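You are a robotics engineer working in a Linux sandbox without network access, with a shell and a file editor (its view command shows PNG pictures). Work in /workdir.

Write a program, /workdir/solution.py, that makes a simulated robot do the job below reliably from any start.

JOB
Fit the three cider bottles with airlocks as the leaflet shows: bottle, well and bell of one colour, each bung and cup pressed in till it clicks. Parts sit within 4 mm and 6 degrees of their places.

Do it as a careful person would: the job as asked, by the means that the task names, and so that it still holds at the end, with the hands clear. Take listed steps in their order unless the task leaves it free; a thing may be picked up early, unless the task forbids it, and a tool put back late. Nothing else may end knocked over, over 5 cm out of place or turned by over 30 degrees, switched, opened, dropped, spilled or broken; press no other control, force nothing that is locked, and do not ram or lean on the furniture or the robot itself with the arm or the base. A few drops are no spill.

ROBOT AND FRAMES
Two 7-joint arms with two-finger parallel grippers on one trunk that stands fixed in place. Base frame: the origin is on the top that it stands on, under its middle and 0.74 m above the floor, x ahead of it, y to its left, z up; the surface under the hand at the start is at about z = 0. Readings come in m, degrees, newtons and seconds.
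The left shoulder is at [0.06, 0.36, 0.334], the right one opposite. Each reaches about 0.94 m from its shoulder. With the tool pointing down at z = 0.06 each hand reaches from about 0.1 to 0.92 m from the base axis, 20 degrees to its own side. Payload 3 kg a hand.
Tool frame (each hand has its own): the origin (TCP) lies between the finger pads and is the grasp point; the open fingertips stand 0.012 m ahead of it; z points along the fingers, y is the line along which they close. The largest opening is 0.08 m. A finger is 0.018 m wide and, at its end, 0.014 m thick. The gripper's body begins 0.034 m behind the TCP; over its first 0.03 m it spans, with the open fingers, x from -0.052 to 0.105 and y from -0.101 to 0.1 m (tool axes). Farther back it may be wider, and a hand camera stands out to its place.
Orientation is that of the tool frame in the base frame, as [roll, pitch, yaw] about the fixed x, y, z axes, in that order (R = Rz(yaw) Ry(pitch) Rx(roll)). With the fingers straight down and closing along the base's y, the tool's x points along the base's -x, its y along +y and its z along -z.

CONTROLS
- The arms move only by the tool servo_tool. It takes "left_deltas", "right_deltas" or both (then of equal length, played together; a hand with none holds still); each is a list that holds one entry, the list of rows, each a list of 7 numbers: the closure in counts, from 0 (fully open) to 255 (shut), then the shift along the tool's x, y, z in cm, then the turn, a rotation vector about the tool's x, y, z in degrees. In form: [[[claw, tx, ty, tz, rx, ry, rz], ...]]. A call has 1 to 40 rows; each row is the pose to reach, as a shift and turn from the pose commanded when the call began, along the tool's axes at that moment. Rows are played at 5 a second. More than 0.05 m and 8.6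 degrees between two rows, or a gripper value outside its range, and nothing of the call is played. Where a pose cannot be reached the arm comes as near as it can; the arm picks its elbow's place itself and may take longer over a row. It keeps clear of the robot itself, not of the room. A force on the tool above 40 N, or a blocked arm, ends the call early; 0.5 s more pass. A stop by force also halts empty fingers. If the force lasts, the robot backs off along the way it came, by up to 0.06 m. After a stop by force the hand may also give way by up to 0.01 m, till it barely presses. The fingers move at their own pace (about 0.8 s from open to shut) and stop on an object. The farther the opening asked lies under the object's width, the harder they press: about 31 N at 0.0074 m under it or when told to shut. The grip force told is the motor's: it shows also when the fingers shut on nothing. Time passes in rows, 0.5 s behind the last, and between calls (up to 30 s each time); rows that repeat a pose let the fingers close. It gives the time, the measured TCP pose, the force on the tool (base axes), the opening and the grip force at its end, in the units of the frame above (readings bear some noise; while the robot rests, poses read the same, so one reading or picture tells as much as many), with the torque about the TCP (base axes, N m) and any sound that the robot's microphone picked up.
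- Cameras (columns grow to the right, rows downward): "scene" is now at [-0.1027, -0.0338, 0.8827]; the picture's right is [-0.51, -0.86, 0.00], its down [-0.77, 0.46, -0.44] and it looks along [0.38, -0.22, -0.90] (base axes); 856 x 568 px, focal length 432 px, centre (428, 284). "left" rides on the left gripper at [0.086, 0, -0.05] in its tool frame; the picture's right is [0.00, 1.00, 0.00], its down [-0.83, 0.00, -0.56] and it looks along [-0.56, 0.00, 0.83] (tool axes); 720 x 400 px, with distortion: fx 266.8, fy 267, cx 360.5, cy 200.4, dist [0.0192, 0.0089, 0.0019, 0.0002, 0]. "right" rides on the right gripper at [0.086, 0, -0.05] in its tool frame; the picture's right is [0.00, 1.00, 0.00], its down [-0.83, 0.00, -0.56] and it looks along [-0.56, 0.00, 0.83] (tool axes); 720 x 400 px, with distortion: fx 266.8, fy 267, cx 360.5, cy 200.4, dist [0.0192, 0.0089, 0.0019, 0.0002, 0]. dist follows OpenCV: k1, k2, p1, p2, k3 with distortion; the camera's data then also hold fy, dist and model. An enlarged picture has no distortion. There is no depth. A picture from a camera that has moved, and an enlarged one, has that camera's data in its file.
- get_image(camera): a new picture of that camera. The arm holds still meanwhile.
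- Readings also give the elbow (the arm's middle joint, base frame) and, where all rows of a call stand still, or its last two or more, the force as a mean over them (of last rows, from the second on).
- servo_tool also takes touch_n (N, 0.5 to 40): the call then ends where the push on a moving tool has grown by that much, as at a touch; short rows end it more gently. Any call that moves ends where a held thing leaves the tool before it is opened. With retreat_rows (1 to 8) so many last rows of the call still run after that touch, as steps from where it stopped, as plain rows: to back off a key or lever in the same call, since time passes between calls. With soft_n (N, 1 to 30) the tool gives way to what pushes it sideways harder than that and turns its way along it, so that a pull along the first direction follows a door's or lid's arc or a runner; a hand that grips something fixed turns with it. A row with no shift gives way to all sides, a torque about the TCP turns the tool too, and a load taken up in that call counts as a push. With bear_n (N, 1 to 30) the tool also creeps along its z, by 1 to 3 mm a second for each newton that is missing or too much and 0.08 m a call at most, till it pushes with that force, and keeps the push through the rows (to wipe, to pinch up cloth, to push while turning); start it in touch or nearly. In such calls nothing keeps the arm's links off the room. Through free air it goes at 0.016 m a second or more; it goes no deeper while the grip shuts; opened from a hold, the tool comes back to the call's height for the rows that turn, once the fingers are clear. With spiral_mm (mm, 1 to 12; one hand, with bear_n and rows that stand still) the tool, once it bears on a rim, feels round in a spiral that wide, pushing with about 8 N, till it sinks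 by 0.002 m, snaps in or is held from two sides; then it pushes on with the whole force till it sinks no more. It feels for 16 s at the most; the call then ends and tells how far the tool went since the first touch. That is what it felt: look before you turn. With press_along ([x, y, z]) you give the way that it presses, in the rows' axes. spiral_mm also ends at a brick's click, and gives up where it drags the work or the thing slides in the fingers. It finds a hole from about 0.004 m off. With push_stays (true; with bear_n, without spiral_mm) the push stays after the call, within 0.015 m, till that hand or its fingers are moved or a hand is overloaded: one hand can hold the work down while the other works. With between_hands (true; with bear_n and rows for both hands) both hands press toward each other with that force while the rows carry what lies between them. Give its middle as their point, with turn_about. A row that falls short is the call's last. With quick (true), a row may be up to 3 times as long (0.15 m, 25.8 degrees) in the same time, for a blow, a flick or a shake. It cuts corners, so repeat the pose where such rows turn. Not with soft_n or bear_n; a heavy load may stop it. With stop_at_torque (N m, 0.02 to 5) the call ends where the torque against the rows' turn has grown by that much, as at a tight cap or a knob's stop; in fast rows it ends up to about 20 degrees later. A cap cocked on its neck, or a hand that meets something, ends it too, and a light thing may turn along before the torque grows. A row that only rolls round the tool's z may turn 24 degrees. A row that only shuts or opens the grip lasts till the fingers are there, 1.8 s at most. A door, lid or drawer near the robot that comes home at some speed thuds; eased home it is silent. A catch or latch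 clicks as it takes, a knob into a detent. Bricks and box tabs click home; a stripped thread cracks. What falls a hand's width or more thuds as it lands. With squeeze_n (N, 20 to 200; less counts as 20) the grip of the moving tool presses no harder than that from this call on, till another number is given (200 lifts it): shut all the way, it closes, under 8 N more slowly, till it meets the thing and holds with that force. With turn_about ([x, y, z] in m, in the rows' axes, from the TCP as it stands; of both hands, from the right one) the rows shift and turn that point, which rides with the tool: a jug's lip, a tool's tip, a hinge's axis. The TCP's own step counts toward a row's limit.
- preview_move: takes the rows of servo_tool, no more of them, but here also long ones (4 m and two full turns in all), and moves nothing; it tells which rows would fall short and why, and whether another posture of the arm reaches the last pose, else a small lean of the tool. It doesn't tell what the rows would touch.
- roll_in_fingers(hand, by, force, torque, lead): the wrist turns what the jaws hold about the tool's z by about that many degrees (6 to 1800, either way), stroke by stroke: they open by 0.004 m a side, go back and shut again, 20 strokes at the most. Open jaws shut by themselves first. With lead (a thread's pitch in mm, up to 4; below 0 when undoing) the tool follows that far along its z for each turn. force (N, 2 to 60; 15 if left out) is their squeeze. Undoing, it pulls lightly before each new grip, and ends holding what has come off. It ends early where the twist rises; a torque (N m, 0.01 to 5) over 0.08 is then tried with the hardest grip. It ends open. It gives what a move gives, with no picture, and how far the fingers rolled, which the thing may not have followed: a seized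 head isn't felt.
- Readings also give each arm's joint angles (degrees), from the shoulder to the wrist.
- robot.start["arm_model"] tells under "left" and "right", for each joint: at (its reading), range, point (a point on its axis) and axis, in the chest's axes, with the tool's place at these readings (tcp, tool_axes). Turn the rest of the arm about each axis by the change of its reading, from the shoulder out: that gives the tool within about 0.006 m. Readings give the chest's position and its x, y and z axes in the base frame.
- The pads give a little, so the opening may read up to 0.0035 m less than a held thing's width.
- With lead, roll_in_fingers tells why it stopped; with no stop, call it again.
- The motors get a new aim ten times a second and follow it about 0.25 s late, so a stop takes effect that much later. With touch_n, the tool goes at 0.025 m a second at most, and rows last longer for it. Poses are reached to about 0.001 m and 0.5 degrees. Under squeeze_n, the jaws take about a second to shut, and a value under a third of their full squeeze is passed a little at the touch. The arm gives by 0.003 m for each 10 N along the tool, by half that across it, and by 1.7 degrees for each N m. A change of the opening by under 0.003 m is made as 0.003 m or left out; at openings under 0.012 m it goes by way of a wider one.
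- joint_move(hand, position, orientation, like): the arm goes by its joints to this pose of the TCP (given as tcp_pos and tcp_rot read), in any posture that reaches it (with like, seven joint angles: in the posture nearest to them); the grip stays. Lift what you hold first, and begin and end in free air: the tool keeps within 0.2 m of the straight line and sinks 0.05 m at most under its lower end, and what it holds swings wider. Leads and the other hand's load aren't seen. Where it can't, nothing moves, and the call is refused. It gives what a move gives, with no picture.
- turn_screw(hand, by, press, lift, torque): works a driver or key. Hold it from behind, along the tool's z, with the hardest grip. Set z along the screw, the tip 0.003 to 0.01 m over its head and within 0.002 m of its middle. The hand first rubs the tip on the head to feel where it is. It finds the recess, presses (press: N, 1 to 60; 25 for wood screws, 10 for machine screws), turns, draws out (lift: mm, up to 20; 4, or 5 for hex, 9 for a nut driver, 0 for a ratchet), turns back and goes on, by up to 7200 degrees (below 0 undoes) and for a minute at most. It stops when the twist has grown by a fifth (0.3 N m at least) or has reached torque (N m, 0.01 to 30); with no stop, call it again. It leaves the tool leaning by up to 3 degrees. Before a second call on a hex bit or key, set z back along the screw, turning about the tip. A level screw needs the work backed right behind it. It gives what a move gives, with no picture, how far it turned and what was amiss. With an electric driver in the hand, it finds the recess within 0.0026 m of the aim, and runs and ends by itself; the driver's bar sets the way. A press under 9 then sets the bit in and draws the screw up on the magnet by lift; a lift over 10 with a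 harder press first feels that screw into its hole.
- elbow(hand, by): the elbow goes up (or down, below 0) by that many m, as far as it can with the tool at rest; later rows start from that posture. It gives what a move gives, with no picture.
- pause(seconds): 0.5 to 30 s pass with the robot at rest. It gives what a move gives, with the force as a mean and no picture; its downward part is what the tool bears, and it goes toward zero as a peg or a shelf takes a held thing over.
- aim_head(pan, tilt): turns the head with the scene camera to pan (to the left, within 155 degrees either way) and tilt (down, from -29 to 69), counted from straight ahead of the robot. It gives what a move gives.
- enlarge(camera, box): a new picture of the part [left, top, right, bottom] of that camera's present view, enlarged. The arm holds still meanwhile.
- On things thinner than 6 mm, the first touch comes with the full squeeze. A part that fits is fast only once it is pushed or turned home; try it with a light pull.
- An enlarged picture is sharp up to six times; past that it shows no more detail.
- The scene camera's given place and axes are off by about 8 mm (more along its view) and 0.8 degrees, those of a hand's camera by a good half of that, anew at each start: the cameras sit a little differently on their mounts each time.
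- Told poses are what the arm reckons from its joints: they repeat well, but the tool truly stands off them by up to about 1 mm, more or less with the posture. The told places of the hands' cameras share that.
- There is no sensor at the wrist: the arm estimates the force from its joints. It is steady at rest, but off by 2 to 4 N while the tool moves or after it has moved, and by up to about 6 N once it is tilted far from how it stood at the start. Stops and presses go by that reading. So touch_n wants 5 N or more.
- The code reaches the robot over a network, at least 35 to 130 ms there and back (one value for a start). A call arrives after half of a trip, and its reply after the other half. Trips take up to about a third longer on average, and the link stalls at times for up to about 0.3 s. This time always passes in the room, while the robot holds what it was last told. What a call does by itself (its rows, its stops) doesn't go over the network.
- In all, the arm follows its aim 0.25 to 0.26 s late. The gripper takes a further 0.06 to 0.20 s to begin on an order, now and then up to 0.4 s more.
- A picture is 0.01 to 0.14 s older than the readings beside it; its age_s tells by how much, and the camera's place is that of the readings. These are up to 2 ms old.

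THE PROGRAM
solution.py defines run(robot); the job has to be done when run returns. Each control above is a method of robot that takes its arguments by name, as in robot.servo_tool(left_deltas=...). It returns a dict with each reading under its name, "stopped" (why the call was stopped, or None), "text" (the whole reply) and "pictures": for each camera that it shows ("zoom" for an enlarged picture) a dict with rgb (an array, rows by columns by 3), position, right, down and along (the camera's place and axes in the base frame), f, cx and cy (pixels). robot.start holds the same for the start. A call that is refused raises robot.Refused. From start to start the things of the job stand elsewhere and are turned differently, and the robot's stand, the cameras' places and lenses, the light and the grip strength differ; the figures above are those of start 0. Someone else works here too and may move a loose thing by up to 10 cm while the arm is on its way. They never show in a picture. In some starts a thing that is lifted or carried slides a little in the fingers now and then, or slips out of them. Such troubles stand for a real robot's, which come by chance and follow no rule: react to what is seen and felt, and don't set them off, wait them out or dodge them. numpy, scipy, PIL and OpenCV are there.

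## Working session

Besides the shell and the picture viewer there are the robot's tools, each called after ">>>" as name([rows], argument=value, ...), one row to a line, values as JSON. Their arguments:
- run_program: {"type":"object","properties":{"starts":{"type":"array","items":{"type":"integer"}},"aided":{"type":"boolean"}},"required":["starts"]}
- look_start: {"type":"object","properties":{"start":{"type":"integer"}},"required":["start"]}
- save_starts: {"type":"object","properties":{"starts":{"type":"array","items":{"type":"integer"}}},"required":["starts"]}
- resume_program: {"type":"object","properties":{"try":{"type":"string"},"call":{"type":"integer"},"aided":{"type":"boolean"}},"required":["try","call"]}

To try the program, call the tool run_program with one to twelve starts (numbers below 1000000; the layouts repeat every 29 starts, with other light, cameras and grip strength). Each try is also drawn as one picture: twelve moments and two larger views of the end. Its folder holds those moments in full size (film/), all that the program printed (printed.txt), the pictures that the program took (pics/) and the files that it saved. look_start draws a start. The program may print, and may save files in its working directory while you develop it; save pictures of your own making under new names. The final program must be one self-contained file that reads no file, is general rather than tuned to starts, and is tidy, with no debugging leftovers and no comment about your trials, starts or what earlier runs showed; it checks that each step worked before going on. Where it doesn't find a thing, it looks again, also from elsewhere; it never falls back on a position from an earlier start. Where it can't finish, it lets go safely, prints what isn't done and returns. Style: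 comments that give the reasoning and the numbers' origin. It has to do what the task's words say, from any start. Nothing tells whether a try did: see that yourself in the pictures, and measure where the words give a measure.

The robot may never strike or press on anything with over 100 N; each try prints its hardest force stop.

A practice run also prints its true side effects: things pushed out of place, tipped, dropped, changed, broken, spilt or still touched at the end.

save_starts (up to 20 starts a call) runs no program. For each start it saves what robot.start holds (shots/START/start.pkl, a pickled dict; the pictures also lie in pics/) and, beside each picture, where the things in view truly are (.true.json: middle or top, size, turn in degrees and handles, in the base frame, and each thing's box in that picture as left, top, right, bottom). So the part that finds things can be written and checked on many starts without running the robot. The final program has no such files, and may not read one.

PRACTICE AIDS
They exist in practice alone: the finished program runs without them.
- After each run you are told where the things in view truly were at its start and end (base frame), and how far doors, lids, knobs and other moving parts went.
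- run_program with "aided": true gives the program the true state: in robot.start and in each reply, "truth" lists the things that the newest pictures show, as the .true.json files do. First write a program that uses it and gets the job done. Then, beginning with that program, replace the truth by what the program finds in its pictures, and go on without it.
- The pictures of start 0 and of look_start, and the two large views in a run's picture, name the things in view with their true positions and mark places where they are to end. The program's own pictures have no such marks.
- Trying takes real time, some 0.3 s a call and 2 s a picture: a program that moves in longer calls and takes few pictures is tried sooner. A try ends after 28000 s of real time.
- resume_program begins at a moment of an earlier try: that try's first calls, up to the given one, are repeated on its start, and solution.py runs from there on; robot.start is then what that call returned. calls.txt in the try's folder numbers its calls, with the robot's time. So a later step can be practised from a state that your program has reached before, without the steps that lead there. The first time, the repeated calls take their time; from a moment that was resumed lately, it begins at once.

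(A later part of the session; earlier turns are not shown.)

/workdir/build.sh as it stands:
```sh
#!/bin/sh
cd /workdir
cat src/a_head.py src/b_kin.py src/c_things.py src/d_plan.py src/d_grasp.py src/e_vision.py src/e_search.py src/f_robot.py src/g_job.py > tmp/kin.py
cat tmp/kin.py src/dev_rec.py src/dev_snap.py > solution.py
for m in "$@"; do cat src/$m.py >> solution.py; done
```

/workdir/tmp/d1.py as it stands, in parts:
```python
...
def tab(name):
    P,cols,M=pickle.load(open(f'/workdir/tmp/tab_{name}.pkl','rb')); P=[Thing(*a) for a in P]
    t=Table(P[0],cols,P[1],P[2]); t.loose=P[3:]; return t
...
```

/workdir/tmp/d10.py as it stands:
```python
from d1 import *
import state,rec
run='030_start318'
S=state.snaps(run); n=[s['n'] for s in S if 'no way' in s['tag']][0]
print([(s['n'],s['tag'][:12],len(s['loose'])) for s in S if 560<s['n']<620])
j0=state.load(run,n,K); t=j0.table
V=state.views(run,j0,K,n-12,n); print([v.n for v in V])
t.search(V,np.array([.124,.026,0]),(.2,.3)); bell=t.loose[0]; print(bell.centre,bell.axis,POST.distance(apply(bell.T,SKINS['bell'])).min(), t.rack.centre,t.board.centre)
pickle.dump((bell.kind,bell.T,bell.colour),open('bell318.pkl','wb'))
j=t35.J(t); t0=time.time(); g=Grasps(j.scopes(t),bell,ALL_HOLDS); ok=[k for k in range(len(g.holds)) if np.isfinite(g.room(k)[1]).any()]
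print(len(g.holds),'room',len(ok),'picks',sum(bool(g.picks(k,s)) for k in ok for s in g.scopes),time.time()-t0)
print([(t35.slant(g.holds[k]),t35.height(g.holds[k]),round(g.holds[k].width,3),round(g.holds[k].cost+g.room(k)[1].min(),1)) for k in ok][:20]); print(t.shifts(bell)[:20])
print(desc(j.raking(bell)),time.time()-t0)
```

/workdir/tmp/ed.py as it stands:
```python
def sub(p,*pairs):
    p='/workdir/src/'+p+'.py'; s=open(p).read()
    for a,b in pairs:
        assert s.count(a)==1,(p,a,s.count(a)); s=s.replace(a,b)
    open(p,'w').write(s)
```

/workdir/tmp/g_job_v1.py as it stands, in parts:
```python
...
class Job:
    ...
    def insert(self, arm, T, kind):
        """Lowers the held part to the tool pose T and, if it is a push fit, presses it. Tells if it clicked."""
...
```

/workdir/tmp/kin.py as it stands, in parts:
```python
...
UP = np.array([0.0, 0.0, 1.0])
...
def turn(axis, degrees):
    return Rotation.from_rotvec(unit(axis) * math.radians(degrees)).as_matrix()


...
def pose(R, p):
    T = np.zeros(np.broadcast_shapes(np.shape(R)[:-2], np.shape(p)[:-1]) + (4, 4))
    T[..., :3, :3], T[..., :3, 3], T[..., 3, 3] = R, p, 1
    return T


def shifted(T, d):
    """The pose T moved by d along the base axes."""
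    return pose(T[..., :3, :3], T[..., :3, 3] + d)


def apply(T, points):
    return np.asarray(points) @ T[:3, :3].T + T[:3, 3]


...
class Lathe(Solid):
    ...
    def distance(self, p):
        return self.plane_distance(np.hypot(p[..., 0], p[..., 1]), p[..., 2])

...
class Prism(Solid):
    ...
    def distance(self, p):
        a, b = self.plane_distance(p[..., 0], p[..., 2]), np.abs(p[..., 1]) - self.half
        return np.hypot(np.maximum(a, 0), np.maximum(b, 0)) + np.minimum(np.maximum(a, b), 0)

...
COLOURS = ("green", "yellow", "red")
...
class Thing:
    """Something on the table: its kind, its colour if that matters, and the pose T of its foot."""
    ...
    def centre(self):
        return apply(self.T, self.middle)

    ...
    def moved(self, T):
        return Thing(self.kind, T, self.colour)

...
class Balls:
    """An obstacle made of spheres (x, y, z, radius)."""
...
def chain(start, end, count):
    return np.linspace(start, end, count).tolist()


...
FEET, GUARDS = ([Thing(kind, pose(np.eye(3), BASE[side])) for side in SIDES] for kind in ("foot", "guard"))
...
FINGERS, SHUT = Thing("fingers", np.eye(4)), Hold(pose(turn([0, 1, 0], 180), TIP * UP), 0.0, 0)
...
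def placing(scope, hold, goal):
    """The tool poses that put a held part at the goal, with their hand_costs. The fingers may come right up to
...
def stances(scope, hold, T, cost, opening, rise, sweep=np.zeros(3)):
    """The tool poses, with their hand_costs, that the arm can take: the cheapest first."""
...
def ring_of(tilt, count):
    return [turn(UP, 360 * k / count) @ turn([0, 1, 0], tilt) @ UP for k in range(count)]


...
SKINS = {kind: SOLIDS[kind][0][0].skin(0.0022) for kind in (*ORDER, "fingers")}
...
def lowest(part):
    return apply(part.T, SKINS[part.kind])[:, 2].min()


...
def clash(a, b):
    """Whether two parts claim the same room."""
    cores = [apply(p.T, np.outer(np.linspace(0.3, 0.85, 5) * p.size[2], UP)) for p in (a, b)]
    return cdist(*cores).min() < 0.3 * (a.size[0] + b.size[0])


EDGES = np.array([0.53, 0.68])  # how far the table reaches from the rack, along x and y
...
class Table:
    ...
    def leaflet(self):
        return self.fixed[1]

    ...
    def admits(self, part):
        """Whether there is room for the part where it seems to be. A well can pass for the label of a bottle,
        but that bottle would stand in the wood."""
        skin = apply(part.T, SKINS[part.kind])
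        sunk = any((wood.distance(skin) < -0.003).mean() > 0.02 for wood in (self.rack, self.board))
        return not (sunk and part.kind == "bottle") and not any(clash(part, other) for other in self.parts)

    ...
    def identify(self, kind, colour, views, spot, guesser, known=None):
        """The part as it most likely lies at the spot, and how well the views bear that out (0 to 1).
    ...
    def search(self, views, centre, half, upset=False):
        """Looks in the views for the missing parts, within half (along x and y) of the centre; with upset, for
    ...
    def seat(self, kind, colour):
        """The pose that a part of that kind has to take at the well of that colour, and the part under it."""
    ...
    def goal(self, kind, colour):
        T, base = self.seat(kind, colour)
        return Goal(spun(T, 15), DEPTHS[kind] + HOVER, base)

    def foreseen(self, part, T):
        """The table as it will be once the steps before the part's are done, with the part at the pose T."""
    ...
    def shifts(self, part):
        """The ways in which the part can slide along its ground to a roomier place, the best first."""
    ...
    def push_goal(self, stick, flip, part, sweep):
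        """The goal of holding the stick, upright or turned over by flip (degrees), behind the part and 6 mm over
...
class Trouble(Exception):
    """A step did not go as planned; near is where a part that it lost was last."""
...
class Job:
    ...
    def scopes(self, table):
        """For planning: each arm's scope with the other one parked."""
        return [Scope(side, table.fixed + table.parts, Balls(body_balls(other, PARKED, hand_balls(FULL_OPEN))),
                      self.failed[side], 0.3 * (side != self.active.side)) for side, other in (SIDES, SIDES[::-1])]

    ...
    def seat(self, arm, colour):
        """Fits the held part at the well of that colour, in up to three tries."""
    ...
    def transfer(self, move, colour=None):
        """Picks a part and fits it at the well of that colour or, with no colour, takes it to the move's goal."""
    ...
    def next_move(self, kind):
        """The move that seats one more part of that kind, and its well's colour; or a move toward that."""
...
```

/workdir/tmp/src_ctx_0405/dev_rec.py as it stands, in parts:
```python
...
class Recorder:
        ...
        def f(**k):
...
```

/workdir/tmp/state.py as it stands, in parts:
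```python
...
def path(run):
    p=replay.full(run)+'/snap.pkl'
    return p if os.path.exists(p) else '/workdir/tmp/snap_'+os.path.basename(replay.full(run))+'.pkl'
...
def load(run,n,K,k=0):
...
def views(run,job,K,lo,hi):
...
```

View /workdir/tmp/m.jpg

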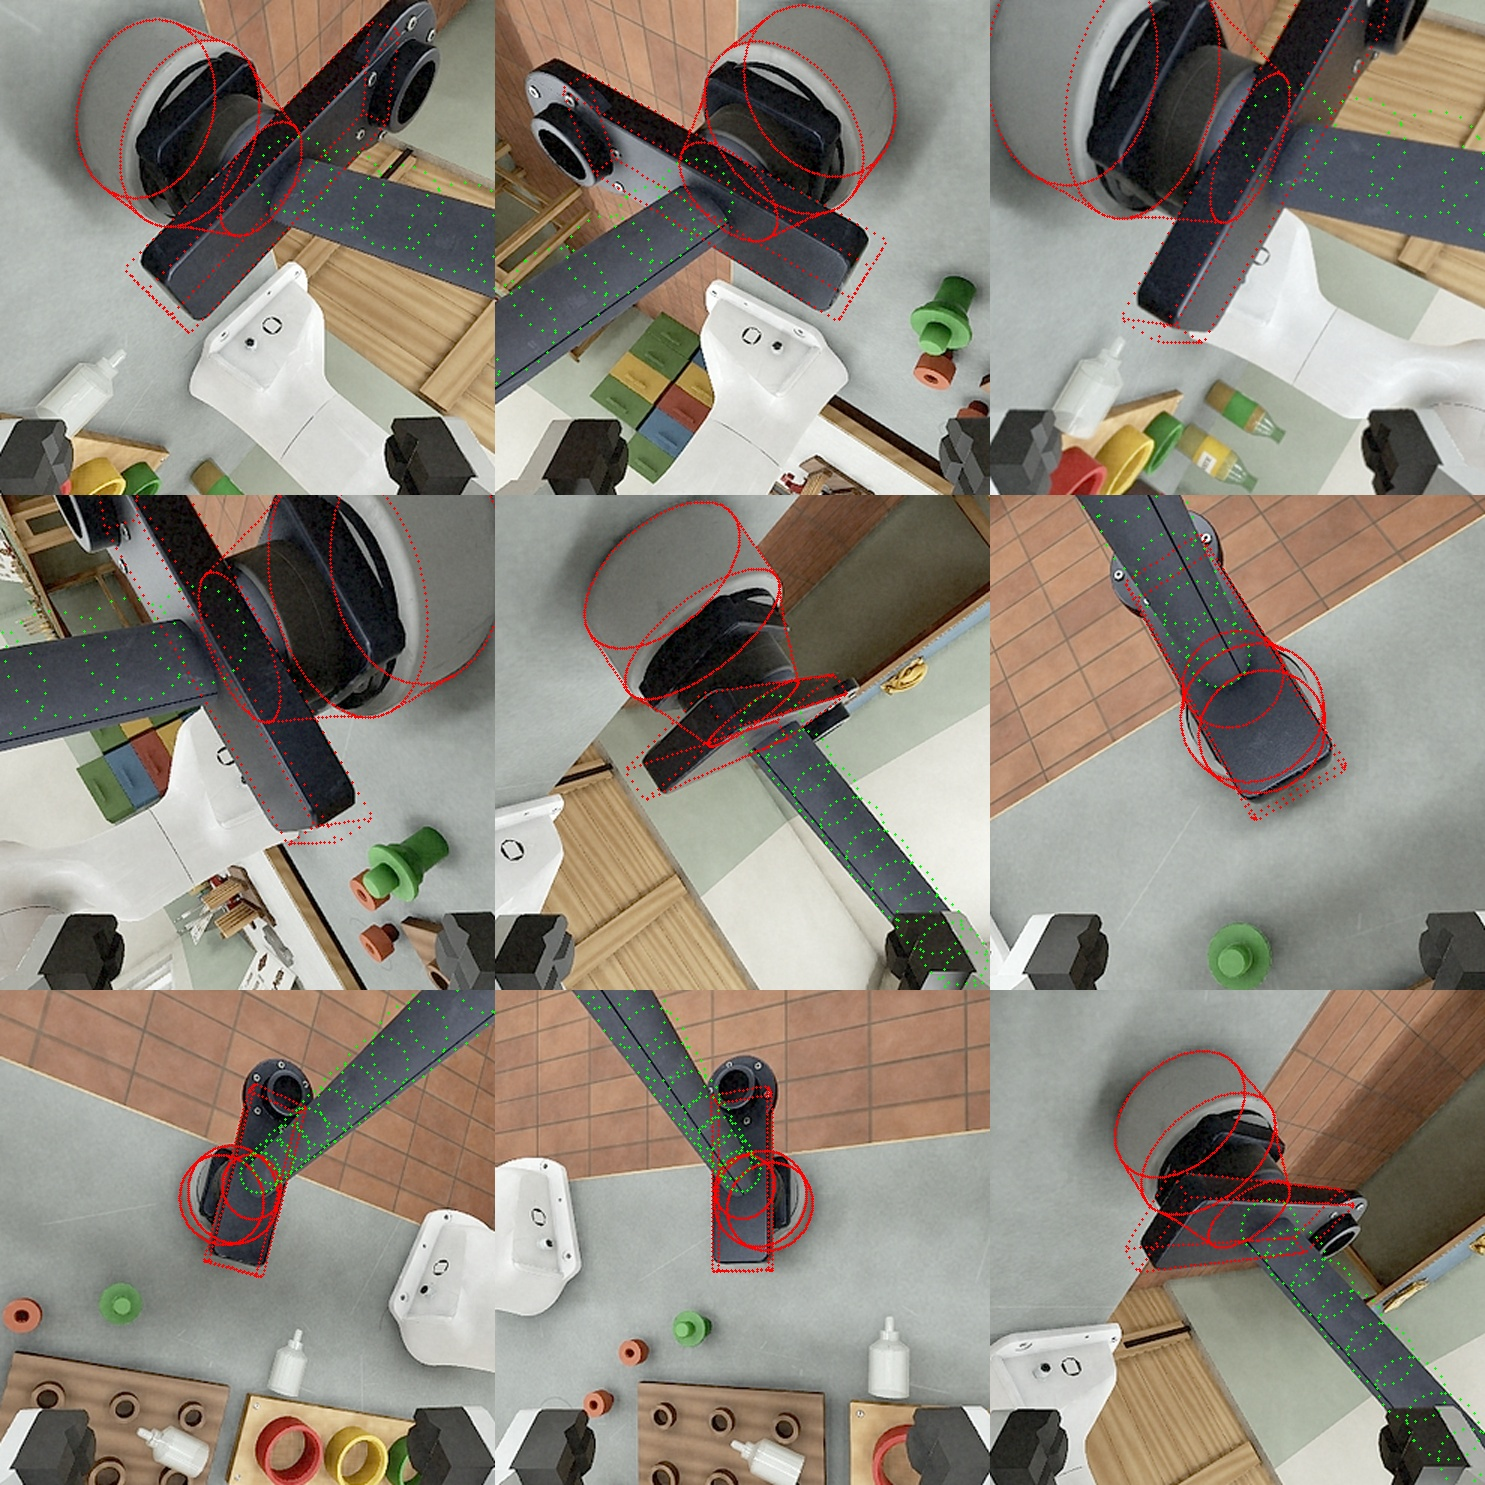

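```bash
cd /workdir/tmp; export OMP_NUM_THREADS=1 OPENBLAS_NUM_THREADS=1; cp -r ../src src_ctx_0530; python - <<'E'
import sys; sys.path.insert(0,'/workdir/tmp')
from ed import sub
sub('c_things',('''# The post of the head, with its foot and bracket, and the head.
POST = Balls([(0, 0, 0.03, 0.052), (0.02, 0, 0.09, 0.045), (0.065, 0, 0.105, 0.035), (-0.11, 0, 0.88, 0.1)]
             + chain((-0.03, 0, 0.1, 0.045), (-0.15, 0, 0.83, 0.036), 16), 0.008)''',
'''# The head's stand: its round foot, the plate on that (50 x 19 mm, out to x = 0.075), the slanted post, the head.
POST = Balls([(0, 0, 0.025, 0.055), (0, 0, 0.06, 0.045), (-0.035, 0, 0.1, 0.034), (-0.08, 0, 0.1, 0.04)]
             + [(x, y, 0.0975, 0.017) for x in (0.022, 0.042, 0.062) for y in (-0.012, 0.012)]
             + chain((-0.005, 0, 0.11, 0.028), (-0.15, 0, 0.83, 0.036), 17) + [(-0.11, 0, 0.88, 0.1)], 0.008)'''))
E
cd ..; ./build.sh dev_main; cd tmp; python d10.py; cat t35.py | head -30; cat w6.py
```

```text
[(566, 'proud', 1), (566, 'move', 1), (588, 'relocate', 1), (591, 'relocate', 1), (591, 'the green be', 0), (592, 'hunt', 0), (602, 'no way is fo', 0), (602, 'hunt', 0), (612, 'no way is fo', 0), (612, 'hunt', 0)]
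snapshot 602 no way is found to take a bell
[591, 596, 597, 601, 602]
[0.124 0.026 0.018] [ 0.186 -0.957  0.225] 0.0515465008995944 [0.27  0.25  0.023] [ 0.325 -0.051  0.016]
962 room 49 picks 50 4.407428026199341
[(-15, 54, 0.018, np.float64(3.2)), (120, 8, 0.024, np.float64(4.6)), (105, 10, 0.024, np.float64(3.7)), (-105, 10, 0.024, np.float64(3.7)), (-15, 54, 0.018, np.float64(5.2)), (-22, 54, 0.018, np.float64(5.1)), (-22, 56, 0.018, np.float64(5.2)), (-15, 53, 0.018, np.float64(5.7)), (120, 8, 0.024, np.float64(6.4)), (113, 9, 0.024, np.float64(5.8)), (105, 10, 0.024, np.float64(5.5)), (-105, 10, 0.024, np.float64(5.5)), (135, 28, 0.056, np.float64(5.4)), (128, 28, 0.056, np.float64(5.6)), (120, 28, 0.056, np.float64(5.4)), (113, 28, 0.056, np.float64(5.5)), (105, 28, 0.056, np.float64(5.2)), (98, 28, 0.056, np.float64(5.3)), (90, 28, 0.056, np.float64(5.1)), (82, 28, 0.056, np.float64(5.2))]
[array([-0.028,  0.106,  0.   ]), array([-0.042,  0.102,  0.   ]), array([-0.014,  0.109,  0.   ]), array([-0.  , -0.11,  0.  ]), array([-0.021,  0.077,  0.   ]), array([-0.01 ,  0.079,  0.   ]), array([-0.055,  0.095,  0.   ]), array([ 0.014, -0.109,  0.   ]), array([-0.014, -0.109,  0.   ]), array([-0.031,  0.074,  0.   ]), array([-0.007,  0.05 ,  0.   ]), array([0.  , 0.08, 0.  ]), array([-0.013,  0.048,  0.   ]), array([ 0.01 , -0.079,  0.   ]), array([-0.  , -0.08,  0.  ]), array([0.  , 0.05, 0.  ])]
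fingers left cost 3.0 slant 0 h 10 w 0.000 open 0.012 z [-0.288  0.288 -0.914] y [ 0.248 -0.899 -0.361] -> [ 0.133 -0.035  0.023] [-0.016  0.125  0.   ] 7.852442502975464
import sys,time,pickle; sys.path.insert(0,'/workdir/tmp')
import kin as K, numpy as np, rec
from kin import *
def slant(h): return round(np.degrees(np.arctan2(h.T[0,2],-h.T[2,2])))
def height(h): return round(1000*K.apply(np.linalg.inv(h.T),K.PAD*K.UP)[2])
class J(K.Job):
    def __init__(s,t): s.table=t; s.failed={x:[] for x in K.SIDES}; s.passed=[]; s.line=''; s.active=type('A',(),{'side':'right'}); s.n=0; s.worst=0
    def transfer(s,m,colour=None):
        t=s.table; t.loose.remove(m.part); p=m.part.moved(m.place.T@m.place.hold.T); s.active.side=m.side; s.n+=not colour
        if m.cost>7: s.line+=f" {m.part.kind[:3]}{'' if colour else '>'}:{m.cost:.0f}"+('p' if m.pick.hold.pinch else '')+('s%d'%np.degrees(np.arcsin(np.clip(m.pick.hold.T[1,2],-1,1))) if abs(m.pick.hold.T[1,2])>.1 else '')
        if colour: t.seated[p.kind,colour]=p
        else: t.loose.append(p)
def layout(seed):
    run=rec.RUNS[seed%16]; rng=np.random.default_rng(seed)
    P=[K.Thing(*a) for a in pickle.load(open(f'/workdir/tmp/things_{run}.pkl','rb'))]
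    t=K.Table(P[0],('red','yellow','green'),P[1],P[2])
    if seed<16: t.loose=P[3:]; return t
    t.loose=[p for p in P[3:] if p.kind=='bottle']
    for p in P[3:]:
        while p.kind!='bottle':
            q=tilted(p,min(RESTS[p.kind],key=lambda a:abs(a-angle_between(p.axis,UP)))); R=turn(UP,rng.uniform(0,360))
            q=q.moved(pose(R,q.centre-R@q.centre+np.r_[rng.normal(0,.03,2),0])@q.T); c=q.centre
            z=max([0]+[h for o,h in((t.rack,.016),(t.fixed[2],.015)) if o.distance(c[None]*[1,1,0]+.007*UP)[0]<0])
            q=q.moved(shifted(q.T,(z+.0005-lowest(q))*UP)); S=apply(q.T,SKINS[q.kind])
            if min(o.distance(S).min() for o in t.fixed+t.loose+[POST])>-.0005 and min(np.hypot(S[:,0]-.06,S[:,1]-y).min() for y in(.36,-.36))>.1 and .12<c[0]<.565: t.loose.append(q); break
    return t
def dry(seed):
    t=layout(seed); t0=time.time(); j=J(t); n=0
    try:
        for kind in K.ORDER:
"""dry run of the decisions and routes from a run's first snapshot"""
import sys,time,io,contextlib; sys.path.insert(0,'/workdir/tmp')
import kin as K, numpy as np, state, t35
from kin import *
np.set_printoptions(precision=3,suppress=True)
_g=Scope.grope; G=[0]
def g(*a): G[0]+=1; return _g(*a)
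Scope.grope=g
def dry(t,name):
    t0=time.time(); j=t35.J(t); n=0; Q={s:PARKED for s in SIDES}; tr=[0]
    def go(side,a,b,hand,without=(),up=None,tag=''):
        t1=time.time(); G[0]=0; sc=j.scopes(t)[SIDES.index(side)].without(*without); r=sc.route(a,b,hand,len(without)>0,up); tr[0]+=time.time()-t1
        if not r or G[0]: j.line+=f' [{tag} {"g%d"%G[0] if r else "NOROUTE"} {time.time()-t1:.0f}s]'
    try:
        for kind in K.ORDER:
            while any(p.kind==kind for p in t.loose):
                m,c=j.next_move(kind); n+=1; o=SIDES[1-SIDES.index(m.side)]
                if Q[o] is not PARKED: go(o,Q[o],PARKED,hand_balls(.05),tag='park'); Q[o]=PARKED
                go(m.side,Q[m.side],m.pick.back,hand_balls(m.pick.opening),tag='to '+m.part.kind)
                load=m.part.moved(m.pick.hold.T)
                go(m.side,m.pick.above,m.place.above,hand_balls(m.pick.hold.width,load),[m.part],load.axis if load.kind=='bottle' else None,tag='with '+m.part.kind); Q[m.side]=m.place.back
                if m.pick.hold.pinch: j.line+=f' PINCH {m.part.centre[:2]}->{m.place.T[:2,3]}'
                if m.goal.pushed:
                    p=m.goal.pushed; j.line+=f' PUSH {p.kind}@{p.centre[:2]}by{m.goal.sweep[:2]} with {m.part} axis {(m.place.T@m.place.hold.T)[:3,2]} {m.side}:{m.cost:.1f} slant {t35.slant(m.pick.hold)} h {t35.height(m.pick.hold)}'; t.loose.remove(p); t.loose.append(p.moved(shifted(p.T,m.goal.sweep*.8)))
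                else: j.transfer(m,c)
                if n>28: raise Trouble('endless')
            for c in K.COLOURS: t.seated.setdefault((kind,c),K.Thing(kind,t.seat(kind,c)[0]))
    except K.Trouble as e: j.line+=f' !!{e} {e.near}'
    print(name,'%.0fs (routes %.0f)'%(time.time()-t0,tr[0]),'aside',j.n,j.line,flush=True)
if __name__=='__main__':
  for a in sys.argv[1:]:
    if '_' in a:
        with contextlib.redirect_stdout(io.StringIO()): t=state.load(a,0,K).table
    else: t=t35.layout(int(a))
    dry(t,a)
```

```bash
cd /workdir/tmp; export OMP_NUM_THREADS=1 OPENBLAS_NUM_THREADS=1; ls tab_*.pkl | wc -l; ls tab_*.pkl | tr '\n' ' '; cat > d15.py <<'E'
"""last part of a kind displaced at random; is there a way?"""
from d1 import *
import glob
names=sorted(f[4:-4] for f in glob.glob('tab_*.pkl'))
def case(seed):
    rng=np.random.default_rng(seed); name=names[seed%len(names)]; t=tab(name)
    kind=('bell','bell','cup','bung')[rng.integers(4)]
    own=[p for p in t.loose if p.kind==kind]
    if not own: return None
    p=own[rng.integers(len(own))]; col=p.colour or t.colours[(0,2)[rng.integers(2)]]
    t=t.foreseen(p,p.T); t.loose=[q for q in t.loose if q.kind!=kind]
    for c in COLOURS:
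        if c!=col: t.seated[kind,c]=Thing(kind,t.seat(kind,c)[0],c if kind=='bell' else None)
    for _ in range(200):
        tilt={'bell':(0,77,77),'cup':(90,90,90),'bung':(0,65,90)}[kind][rng.integers(3)]
        R=turn(UP,rng.uniform(0,360))@turn([0,1,0],tilt); a=rng.uniform(0,6.283); c=p.centre+rng.uniform(.04,.12)*np.array([np.cos(a),np.sin(a),0])
        q=p.moved(pose(R,c-R@p.middle))
        z=max([0]+[h for o,h in((t.rack,.016),(t.fixed[2],.015)) if o.distance(c[None]*[1,1,0]+.007*UP)[0]<0])
        q=q.moved(shifted(q.T,(z+.0005-lowest(q))*UP)); S=apply(q.T,SKINS[q.kind])
        if min(o.distance(S).min() for o in t.fixed+t.parts+[POST])>-.0005 and (EDGES-np.abs(c-t.rack.centre)[:2]).min()>.02: t.loose.append(q); return name,t,q
def solve(seed):
    c=case(seed)
    if not c: return
    name,t,q=c; j=t35.J(t); t0=time.time(); n=0; line=f'{seed} {name} {q.kind} {q.centre[:2]} ax {q.axis}'
    try:
        while any(p.kind==q.kind for p in t.loose):
            m,c=j.next_move(q.kind); n+=1
            if m.goal.pushed:
                p=m.goal.pushed; j.line+=f' PUSH {m.part.kind}:{m.cost:.1f}'; t.loose.remove(p); t.loose.append(p.moved(shifted(p.T,m.goal.sweep*.8)))
            else: j.transfer(m,c)
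            if n>6: raise Trouble('endless')
    except Trouble as e: j.line+=f' !!{e} leaflet {t.leaflet.distance(q.centre[None])[0]:.3f} rack {t.rack.centre[:2]}'
    print(line,'n',n,j.line,'%.0fs'%(time.time()-t0),flush=True)
if __name__=='__main__':
    for s in range(int(sys.argv[1]),int(sys.argv[2])): solve(s)
E
(timeout 560 python d15.py 0 150 > o1.txt 2>&1 &) ; timeout 560 python d15.py 150 300 > o2.txt 2>&1; cat o1.txt o2.txt | wc -l; cat o1.txt o2.txt | grep -c "n 1 "; cat o1.txt o2.txt | grep "!!\|PUSH\|Error"
```

```text
31
tab_026_start290.pkl tab_026_start291.pkl tab_026_start294.pkl tab_026_start295.pkl tab_026_start297.pkl tab_026_start298.pkl tab_026_start299.pkl tab_026_start300.pkl tab_027_start292.pkl tab_027_start293.pkl tab_027_start296.pkl tab_027_start301.pkl tab_027_start302.pkl tab_027_start303.pkl tab_028_start304.pkl tab_028_start305.pkl tab_028_start306.pkl tab_028_start307.pkl tab_028_start308.pkl tab_028_start309.pkl tab_028_start320.pkl tab_028_start330.pkl tab_029_start310.pkl tab_029_start311.pkl tab_029_start312.pkl tab_029_start313.pkl tab_029_start314.pkl tab_029_start315.pkl tab_029_start316.pkl tab_029_start317.pkl tab_25.pkl 300
246
14 028_start304 bell [ 0.174 -0.295] ax [0.13  0.966 0.225] n 0  !!no way is found to take a bell leaflet 0.304 rack [ 0.271 -0.15 ] 17s
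63 026_start291 bell [ 0.222 -0.013] ax [0.457 0.861 0.225] n 0  !!no way is found to take a bell leaflet 0.231 rack [0.27 0.05] 14s
68 026_start299 bell [ 0.173 -0.36 ] ax [-0.45  -0.864  0.225] n 0  !!no way is found to take a bell leaflet 0.406 rack [0.22 0.2 ] 10s
80 028_start308 bung [0.3   0.003] ax [0. 0. 1.] n 0  !!no way is found to take a bung leaflet 0.153 rack [0.27 0.05] 73s
98 026_start298 bell [ 0.169 -0.431] ax [-0.572  0.789  0.225] n 0  !!no way is found to take a bell leaflet 0.326 rack [ 0.269 -0.1  ] 11s
114 028_start330 bell [ 0.145 -0.241] ax [-0.89   0.396  0.225] n 0  !!no way is found to take a bell leaflet 0.364 rack [ 0.27  -0.049] 27s
150 029_start314 cup [ 0.17  -0.402] ax [-0.385  0.923  0.   ] n 0  !!no way is found to take a cup leaflet 0.268 rack [ 0.27  -0.151] 51s
155 026_start290 bell [ 0.188 -0.348] ax [-0.437  0.871  0.225] n 0  !!no way is found to take a bell leaflet 0.268 rack [ 0.27  -0.249] 15s
208 029_start310 bung [0.075 0.027] ax [0.263 0.965 0.   ] n 0  !!no way is found to take a bung leaflet 0.383 rack [0.27  0.249] 95s
222 026_start298 bell [ 0.175 -0.311] ax [0.854 0.47  0.225] n 0  !!no way is found to take a bell leaflet 0.284 rack [ 0.269 -0.1  ] 13s
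257 027_start293 bung [ 0.155 -0.276] ax [ 0.905 -0.04   0.423] n 2  PUSH cup:4.0 28s
```

```bash
cd /workdir/tmp; export OMP_NUM_THREADS=1 OPENBLAS_NUM_THREADS=1; python - <<'E'
import sys; sys.path.insert(0,'/workdir/tmp')
from ed import sub
sub('e_search',("for axis in [UP, *ring_of(12, 8), *ring_of(24, 8)]:","for axis in [UP] + [axis for tilt in (12, 24, 36, 48)[:4 if stick is FINGERS else 2] for axis in ring_of(tilt, 8)]:"))
E
cd ..; ./build.sh dev_main; cd tmp; cat > d16.py <<'E'
from d15 import *
for s in sys.argv[1:]: solve(int(s))
E
(python d16.py 14 63 68 98 114 > o1.txt &); python d16.py 150 155 222 80 > o2.txt; sleep 5; cat o1.txt o2.txt
```

```text
14 028_start304 bell [ 0.174 -0.295] ax [0.13  0.966 0.225] n 0  !!no way is found to take a bell leaflet 0.304 rack [ 0.271 -0.15 ] 20s
63 026_start291 bell [ 0.222 -0.013] ax [0.457 0.861 0.225] n 0  !!no way is found to take a bell leaflet 0.231 rack [0.27 0.05] 16s
68 026_start299 bell [ 0.173 -0.36 ] ax [-0.45  -0.864  0.225] n 0  !!no way is found to take a bell leaflet 0.406 rack [0.22 0.2 ] 13s
98 026_start298 bell [ 0.169 -0.431] ax [-0.572  0.789  0.225] n 0  !!no way is found to take a bell leaflet 0.326 rack [ 0.269 -0.1  ] 12s
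114 028_start330 bell [ 0.145 -0.241] ax [-0.89   0.396  0.225] n 0  !!no way is found to take a bell leaflet 0.364 rack [ 0.27  -0.049] 27s
150 029_start314 cup [ 0.17  -0.402] ax [-0.385  0.923  0.   ] n 0  !!no way is found to take a cup leaflet 0.268 rack [ 0.27  -0.151] 56s
155 026_start290 bell [ 0.188 -0.348] ax [-0.437  0.871  0.225] n 0  !!no way is found to take a bell leaflet 0.268 rack [ 0.27  -0.249] 18s
222 026_start298 bell [ 0.175 -0.311] ax [0.854 0.47  0.225] n 0  !!no way is found to take a bell leaflet 0.284 rack [ 0.269 -0.1  ] 13s
80 028_start308 bung [0.3   0.003] ax [0. 0. 1.] n 0  !!no way is found to take a bung leaflet 0.153 rack [0.27 0.05] 69s
```

```bash
cd /workdir/tmp; export OMP_NUM_THREADS=1 OPENBLAS_NUM_THREADS=1; cat > d17.py <<'E'
from d15 import *
for s in sys.argv[1:]:
    name,t,q=case(int(s)); j=t35.J(t); S=t.shifts(q); print(s,q.centre,len(S))
    for sw in S[:30:3]:
        g=t.push_goal(FINGERS,0,q,sw)
        if not g: print(sw,'no goal'); continue
        out=[]
        for sc in j.scopes(t):
            T,c,o=placing(sc,SHUT,g); out.append((len(T),int(np.isfinite(c).sum()),len(stances(sc,SHUT,T,c,o,g.rise,g.sweep))))
        print(sw,g.poses[0][:3,3],out)
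E
python d17.py 68 98 114
```

```text
68 [ 0.173 -0.36   0.019] 52
[0.102 0.042 0.   ] no goal
[0.087 0.067 0.   ] no goal
[0.11 0.   0.  ] no goal
[0.077 0.021 0.   ] no goal
[0.057 0.057 0.   ] no goal
[0.049 0.063 0.   ] no goal
[0.043 0.025 0.   ] no goal
[0.05  0.007 0.   ] no goal
[0.05 0.   0.  ] no goal
[0.025 0.043 0.   ] [ 0.153 -0.416  0.007] [(192, 0, 0), (192, 0, 0)]
98 [ 0.169 -0.431  0.019] 15
[-0.055 -0.095  0.   ] no goal
[-0.014 -0.109  0.   ] [ 0.176 -0.377  0.007] [(336, 0, 0), (336, 0, 0)]
[-0.031 -0.074  0.   ] [ 0.183 -0.381  0.014] [(48, 0, 0), (48, 0, 0)]
[-0.   -0.08  0.  ] [ 0.169 -0.375  0.007] [(384, 0, 0), (384, 0, 0)]
[-0.013 -0.048  0.   ] [ 0.182 -0.38   0.007] [(312, 0, 0), (312, 0, 0)]
114 [ 0.145 -0.241  0.019] 57
[-0.055  0.095  0.   ] [ 0.174 -0.292  0.007] [(312, 0, 0), (312, 0, 0)]
[-0.078  0.078  0.   ] [ 0.181 -0.289  0.016] [(24, 0, 0), (24, 0, 0)]
[-0.087  0.067  0.   ] no goal
[-0.057  0.057  0.   ] [ 0.181 -0.289  0.016] [(24, 0, 0), (24, 0, 0)]
[-0.063  0.049  0.   ] no goal
[-0.069  0.04   0.   ] [ 0.201 -0.262  0.007] [(168, 0, 0), (168, 0, 0)]
[-0.035  0.035  0.   ] [ 0.181 -0.289  0.016] [(24, 0, 0), (24, 0, 0)]
[-0.04  0.03  0.  ] [ 0.181 -0.291  0.016] [(24, 0, 0), (24, 0, 0)]
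[-0.043  0.025  0.   ] [ 0.201 -0.262  0.007] [(168, 0, 0), (168, 0, 0)]
[-0.046  0.019  0.   ] [ 0.201 -0.258  0.014] [(24, 0, 0), (24, 0, 0)]
```

```bash
cd /workdir/tmp; export OMP_NUM_THREADS=1 OPENBLAS_NUM_THREADS=1; python - <<'E'
import sys; sys.path.insert(0,'/workdir/tmp')
from ed import sub
sub('e_search',('''        things = sorted((thing for thing in self.fixed + self.parts + [POST] if thing not in (stick, part)),
                        key=lambda thing: thing.distance(behind[None])[0])[:8]
''','''        things = [thing for thing in self.fixed + self.parts + [POST] if thing not in (stick, part)]
        things = sorted(things + GUARDS * (stick is FINGERS), key=lambda thing: thing.distance(behind[None])[0])[:8]
'''))
E
cd ..; ./build.sh dev_main; cd tmp; python d17.py 68 98 114 155 | grep -v "no goal"; (python d16.py 14  68 98 114 > o1.txt &); python d16.py 150 155 222  > o2.txt; sleep 5; cat o1.txt o2.txt
```

```text
68 [ 0.173 -0.36   0.019] 52
98 [ 0.169 -0.431  0.019] 15
[-0.014 -0.109  0.   ] [ 0.181 -0.377  0.007] [(96, 0, 0), (96, 0, 0)]
[-0.031 -0.074  0.   ] [ 0.183 -0.381  0.014] [(48, 0, 0), (48, 0, 0)]
[-0.   -0.08  0.  ] [ 0.184 -0.375  0.007] [(240, 0, 0), (240, 0, 0)]
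[-0.013 -0.048  0.   ] [ 0.182 -0.38   0.007] [(144, 0, 0), (144, 0, 0)]
114 [ 0.145 -0.241  0.019] 57
[-0.055  0.095  0.   ] [ 0.174 -0.292  0.007] [(240, 0, 0), (240, 0, 0)]
[-0.078  0.078  0.   ] [ 0.181 -0.289  0.016] [(24, 0, 0), (24, 0, 0)]
[-0.057  0.057  0.   ] [ 0.181 -0.289  0.016] [(24, 0, 0), (24, 0, 0)]
[-0.069  0.04   0.   ] [ 0.201 -0.262  0.007] [(168, 0, 0), (168, 0, 0)]
[-0.035  0.035  0.   ] [ 0.181 -0.289  0.016] [(24, 0, 0), (24, 0, 0)]
[-0.04  0.03  0.  ] [ 0.181 -0.291  0.016] [(24, 0, 0), (24, 0, 0)]
[-0.043  0.025  0.   ] [ 0.201 -0.262  0.007] [(168, 0, 0), (168, 0, 0)]
[-0.046  0.019  0.   ] [ 0.201 -0.258  0.014] [(24, 0, 0), (24, 0, 0)]
155 [ 0.188 -0.348  0.019] 45
[-0.   -0.08  0.  ] [ 0.188 -0.29   0.006] [(288, 0, 0), (288, 0, 0)]
[-0.007 -0.05   0.   ] [ 0.196 -0.291  0.006] [(240, 0, 0), (240, 0, 0)]
14 028_start304 bell [ 0.174 -0.295] ax [0.13  0.966 0.225] n 0  !!no way is found to take a bell leaflet 0.304 rack [ 0.271 -0.15 ] 17s
68 026_start299 bell [ 0.173 -0.36 ] ax [-0.45  -0.864  0.225] n 1  PUSH fingers:5.1 !!no way is found to take a bell leaflet 0.406 rack [0.22 0.2 ] 16s
98 026_start298 bell [ 0.169 -0.431] ax [-0.572  0.789  0.225] n 0  !!no way is found to take a bell leaflet 0.326 rack [ 0.269 -0.1  ] 9s
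114 028_start330 bell [ 0.145 -0.241] ax [-0.89   0.396  0.225] n 0  !!no way is found to take a bell leaflet 0.364 rack [ 0.27  -0.049] 24s
150 029_start314 cup [ 0.17  -0.402] ax [-0.385  0.923  0.   ] n 0  !!no way is found to take a cup leaflet 0.268 rack [ 0.27  -0.151] 52s
155 026_start290 bell [ 0.188 -0.348] ax [-0.437  0.871  0.225] n 0  !!no way is found to take a bell leaflet 0.268 rack [ 0.27  -0.249] 14s
222 026_start298 bell [ 0.175 -0.311] ax [0.854 0.47  0.225] n 0  !!no way is found to take a bell leaflet 0.284 rack [ 0.269 -0.1  ] 11s
```

```bash
cd /workdir/tmp; export OMP_NUM_THREADS=1 OPENBLAS_NUM_THREADS=1; python - <<'E'
import sys; sys.path.insert(0,'/workdir/tmp')
from ed import sub
sub('e_search',("for axis in [UP] + [axis for tilt in (12, 24, 36, 48)[:4 if stick is FINGERS else 2] for axis in ring_of(tilt, 8)]:","for axis in [UP, *ring_of(12, 8), *ring_of(24, 8)]:"))
E
cd ..; ./build.sh dev_main; cd tmp; grep -n "MOVE\|TROUBLE\|hunt\|held" ../runs/030_start344/dev.txt | sed -n '20,60p' | cut -c1-190; cat d9.py
```

```text
54:[295] MOVE red bottle at [0.426 0.444 0.084] tilt 0 -> red left cost 0.4 slant 0 h 156.0 cpu 96
60:[311] t=424 held sup 0.70 slant 0 h 156.3 y -0.4/0.00 w 0.0290 g 43.3 
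61:[317] t=430 held sup 0.68 slant 0 h 156.2 y -0.1/0.00 w 0.0290 g 42.6 
62:[320] t=432 held sup 0.68 slant 0 h 155.5 y -0.2/0.00 w 0.0290 g 43.5 
67:[326] MOVE yellow bottle at [0.161 0.608 0.084] tilt 0 -> yellow left cost 0.6 slant 30 h 156.0 cpu 99
73:[343] t=461 held sup 0.73 slant 31 h 156.4 y 0.0/0.00 w 0.0276 g 43.0 
74:[352] t=472 held sup 0.63 slant 30 h 156.7 y 0.4/-0.00 w 0.0276 g 43.2 
75:[355] t=474 held sup 0.65 slant 30 h 156.6 y 0.0/-0.00 w 0.0276 g 43.4 
81:[365] MOVE bung at [ 0.373 -0.199  0.031] tilt 0 -> red left cost 0.7 slant 0 h 26.5 cpu 103
87:[383] t=508 held sup 0.41 slant 0 h 26.5 y 0.4/-0.01 w 0.0203 g 42.9 
88:[388] t=513 held sup 0.35 slant 0 h 26.5 y 0.6/-0.01 w 0.0203 g 43.0 
89:[391] t=515 held sup 0.35 slant 0 h 26.5 y 0.2/-0.01 w 0.0203 g 43.3 
96:[403] MOVE bung at [ 0.178 -0.165  0.016] tilt 0 -> yellow left cost 0.8 slant 15 h 26.5 cpu 107
102:[417] t=544 held sup 0.49 slant 15 h 26.7 y 0.3/-0.00 w 0.0203 g 43.0 
103:[424] t=550 held sup 0.47 slant 15 h 27.2 y 0.2/-0.00 w 0.0203 g 43.1 
104:[427] t=553 held sup 0.69 slant 15 h 25.8 y 0.0/0.00 w 0.0269 g 43.0 
111:[439] MOVE bung at [ 0.313 -0.298  0.016] tilt 0 -> green left cost 1.5 slant 30 h 26.5 cpu 111
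117:[456] t=586 held SLIP sup 0.47 slant 31 h 26.0 y -0.7/0.01 w 0.0203 g 42.6 
118:[464] t=596 held sup 0.51 slant 31 h 26.5 y -0.6/0.02 w 0.0203 g 43.8 
119:[467] t=598 held sup 0.73 slant 30 h 24.7 y -0.5/0.01 w 0.0269 g 43.3 
126:[482] MOVE cup at [ 0.138 -0.107  0.021] tilt 63 -> yellow left cost 1.1 slant -60 h 52.0 cpu 113
132:[499] t=631 held sup 0.49 slant -60 h 50.7 y 0.9/-0.01 w 0.0339 g 42.5 
133:[507] t=640 held sup 0.59 slant -61 h 51.3 y 0.7/-0.01 w 0.0353 g 43.6 
134:[510] t=643 held sup 0.61 slant -61 h 51.3 y 0.8/-0.01 w 0.0360 g 43.2 
141:[519] MOVE cup at [0.364 0.616 0.019] tilt 90 -> green left cost 1.1 slant -45 h 52.0 cpu 116
147:[536] t=671 held sup 0.52 slant -45 h 53.4 y 1.3/-0.01 w 0.0347 g 42.3 
148:[543] t=679 held sup 0.54 slant -46 h 54.2 y 0.6/-0.01 w 0.0360 g 43.2 
149:[546] t=681 held sup 0.51 slant -46 h 54.2 y 0.8/-0.01 w 0.0367 g 43.0 
154:[552] MOVE cup at [ 0.451 -0.196  0.025] tilt 104 -> red right cost 3.5 slant 90 h 45.0 cpu 119
155:TROUBLE the cup is no longer where it was [ 0.4506 -0.1962  0.0247]
156:[616] t=758 hunt missing [] cpu 131
157:[616] MOVE cup at [ 0.459 -0.208  0.052] tilt 175 -> [0.424 0.504 0.021] left cost 2.6 slant 135 h 12.0 cpu 135
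158:TROUBLE the cup is no longer where it was [ 0.4587 -0.208   0.052 ]
159:[676] t=832 hunt missing [] cpu 145
160:[676] MOVE cup at [ 0.452 -0.199  0.035] tilt 50 -> red right cost 1.0 slant 15 h 52.0 cpu 145
161:TROUBLE the cup is no longer where it was [ 0.4515 -0.1994  0.0352]
165:TROUBLE the cup does not sit on its seat [0.2702 0.0506 0.2245]
166:[906] t=1094 hunt missing [('cup', None)] cpu 182
167:TROUBLE a cup is not to be found [ 0.4515 -0.1994  0.0352]
171:TROUBLE the cup does not sit on its seat [0.2702 0.0506 0.2245]
172:[1152] t=1367 hunt missing [('cup', None)] cpu 219
import sys,time,pickle; sys.path.insert(0,'/workdir/tmp')
import kin as K, numpy as np, state, rec, cv2
from kin import *
np.set_printoptions(precision=3,suppress=True)
run='030_start344'; j=state.load(run,566,K); t=j.table; t.loose=[p for p in t.loose if p.kind!='cup']
print([(str(p),p.centre) for p in t.loose],t.board.T[:3,3])
c=np.array([.456,-.207,.019]); R=pointing(unit([.62,-.78,0])); cup=Thing('cup',pose(R,c-R@[0,0,.0385])); ims=[]
_s=K.silhouette_scores
def ss(part,turns,centres,views,hiders):
    r=_s(part,turns,centres,views,hiders)
    if len(turns)>1:
        m=r.max(1); o=np.argsort(-m); a=np.argmax(AXES@cup.axis); print('  best',[(np.round(AXES[k],1).tolist(),round(float(m[k]),2)) for k in o[:3]],'true',round(m[a],2),list(o).index(a),centres[a,r[a].argmax()])
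        row=[]
        for view in views:
            spot=centres.mean((0,1)); R=pointing(unit(spot-view.eye))
            seen=paint(view,'white',spot+grid(np.zeros(3),44*CELL,CELL)@R.T,hiders); im=cv2.cvtColor((np.nan_to_num(seen)*255).astype(np.uint8),cv2.COLOR_GRAY2BGR); im[np.isnan(seen)]=(0,0,150); row.append(cv2.resize(im,(300,300),interpolation=0))
        ims.append(np.hstack(row+[0*row[0]]*(4-len(row))))
    return r
K.silhouette_scores=ss
for lo,hi in((217,225),(567,579),(597,605)):
    W=state.views(run,j,K,lo,hi); wide=[v for v in W if v.wide]
    for s in spots('cup',None,wide,c*[1,1,0],(.2,.3),t.hiders()):
        if np.linalg.norm(s-c)<.05:
            p,sc=t.identify('cup',None,W,s,guesses); print('  spot',s,p and (p.centre,p.axis),sc)
    p,sc=t.identify('cup',None,W,c,lambda *a:[],cup); print(' true',p.centre,p.axis,sc,colour_match(p,best_views(W,c,.03,4),t.hiders()),steady(p,t.fixed+t.parts))
cv2.imwrite('m.jpg',np.vstack(ims))
```

```bash
cd /workdir/tmp; export OMP_NUM_THREADS=1 OPENBLAS_NUM_THREADS=1; grep -n "MOVE\|TROUBLE\|hunt\|held" ../runs/030_start344/dev.txt | sed -n '1,19p' | cut -c1-190; cat > d18.py <<'E'
import sys,time,pickle; sys.path.insert(0,'/workdir/tmp')
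import kin as K, numpy as np, state, rec, cv2
from kin import *
np.set_printoptions(precision=3,suppress=True)
run='030_start344'; j=state.load(run,566,K); t=j.table; t.loose=[p for p in t.loose if p.kind!='cup']
c=np.array([.456,-.207,.019]); L=list(t.loose)
for lo,hi in((217,225),(567,579),(597,605)):
    t.loose=list(L); W=state.views(run,j,K,lo,hi)
    p,sc=t.identify('cup',None,W,c,guesses); print('cup',p.centre,p.axis,round(sc,2),'admitted',t.admits(p))
    for o in t.loose: print('   ',o,o.centre,clash(p,o),round(t.identify(o.kind,o.colour,W,o.centre,lambda *_:[],o)[1],2))
    t.search(W,c,(.2,.3)); print('  after search',[(str(p),p.centre) for p in t.loose])
E
python d18.py
```

```text
2:[83] t=114 hunt missing [] cpu 47
3:[83] MOVE red bell at [0.228 0.082 0.044] tilt 0 -> [0.261 0.54  0.057] left cost 0.8 slant 30 h 54.0 cpu 48
9:[98] t=136 held sup 0.75 slant 31 h 55.4 y 0.0/0.00 w 0.0164 g 43.5 
10:[108] t=147 held sup 0.73 slant 31 h 55.0 y -0.1/0.00 w 0.0168 g 43.0 
12:[114] MOVE cup at [ 0.284 -0.148  0.034] tilt 90 -> [0.337 0.642 0.022] left cost 2.6 slant -90 h 12.0 cpu 53
18:[137] t=187 held sup 0.20 slant -89 h 11.7 y -0.0/0.00 w 0.0073 g 43.2 
19:[148] t=199 held sup 0.00 slant -90 h 12.0 y 0.0/0.00 w 0.0073 g 43.1 
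21:[154] MOVE yellow bottle at [0.402 0.157 0.083] tilt 0 -> [0.161 0.61  0.159] left cost 0.6 slant 30 h 156.0 cpu 66
27:[173] t=244 held sup 0.68 slant 30 h 156.7 y 0.8/-0.01 w 0.0276 g 42.8 
28:[182] t=255 held sup 0.73 slant 30 h 156.1 y 0.2/-0.00 w 0.0276 g 43.5 
30:[188] MOVE cup at [0.468 0.051 0.019] tilt 90 -> [ 0.473 -0.365  0.026] right cost 6.7 slant -52 h 55.9 cpu 73
36:[213] t=302 held sup 0.21 slant -51 h 57.3 y 42.1/-0.78 w 0.0539 g 42.3 
37:[216] joint_move ['heard: thud', 'stopped (right hand): the held thing left the tool']
38:TROUBLE the cup has slipped from the fingers [ 0.3706 -0.039   0.2306]
39:[253] t=347 hunt missing [] cpu 88
40:[253] MOVE green bottle at [0.394 0.268 0.083] tilt 0 -> green left cost 0.6 slant 30 h 156.0 cpu 93
46:[268] t=376 held sup 0.72 slant 30 h 156.4 y -0.3/0.00 w 0.0283 g 42.8 
47:[272] t=379 held sup 0.67 slant 30 h 156.3 y -0.4/0.00 w 0.0283 g 43.5 
48:[275] t=382 held sup 0.66 slant 30 h 156.5 y -0.4/0.00 w 0.0283 g 42.7 
snapshot 566 relocate
cup [ 0.454 -0.201  0.037] [0.054 0.139 0.989] 0.28 admitted True
    green bell [ 0.489 -0.233  0.028] False 0.0
    yellow bell [ 0.49  -0.145  0.028] False 0.59
    red bell [0.259 0.539 0.028] False 0.62
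  after search [('green bell', array([ 0.489, -0.233,  0.028])), ('yellow bell', array([ 0.49 , -0.145,  0.028])), ('red bell', array([0.259, 0.539, 0.028]))]
cup [ 0.456 -0.208  0.019] [ 0.611 -0.792 -0.001] 0.47 admitted False
    green bell [ 0.489 -0.233  0.028] True 0.0
    yellow bell [ 0.49  -0.145  0.028] False 0.77
    red bell [0.259 0.539 0.028] False 0.0
  after search [('green bell', array([ 0.489, -0.233,  0.028])), ('yellow bell', array([ 0.49 , -0.145,  0.028])), ('red bell', array([0.259, 0.539, 0.028]))]
cup [ 0.459 -0.205  0.027] [ 0.444 -0.832 -0.332] 0.33 admitted False
    green bell [ 0.489 -0.233  0.028] True 0.0
    yellow bell [ 0.49  -0.145  0.028] False 0.62
    red bell [0.259 0.539 0.028] False 0.63
  after search [('green bell', array([ 0.489, -0.233,  0.028])), ('yellow bell', array([ 0.49 , -0.145,  0.028])), ('red bell', array([0.259, 0.539, 0.028]))]
```

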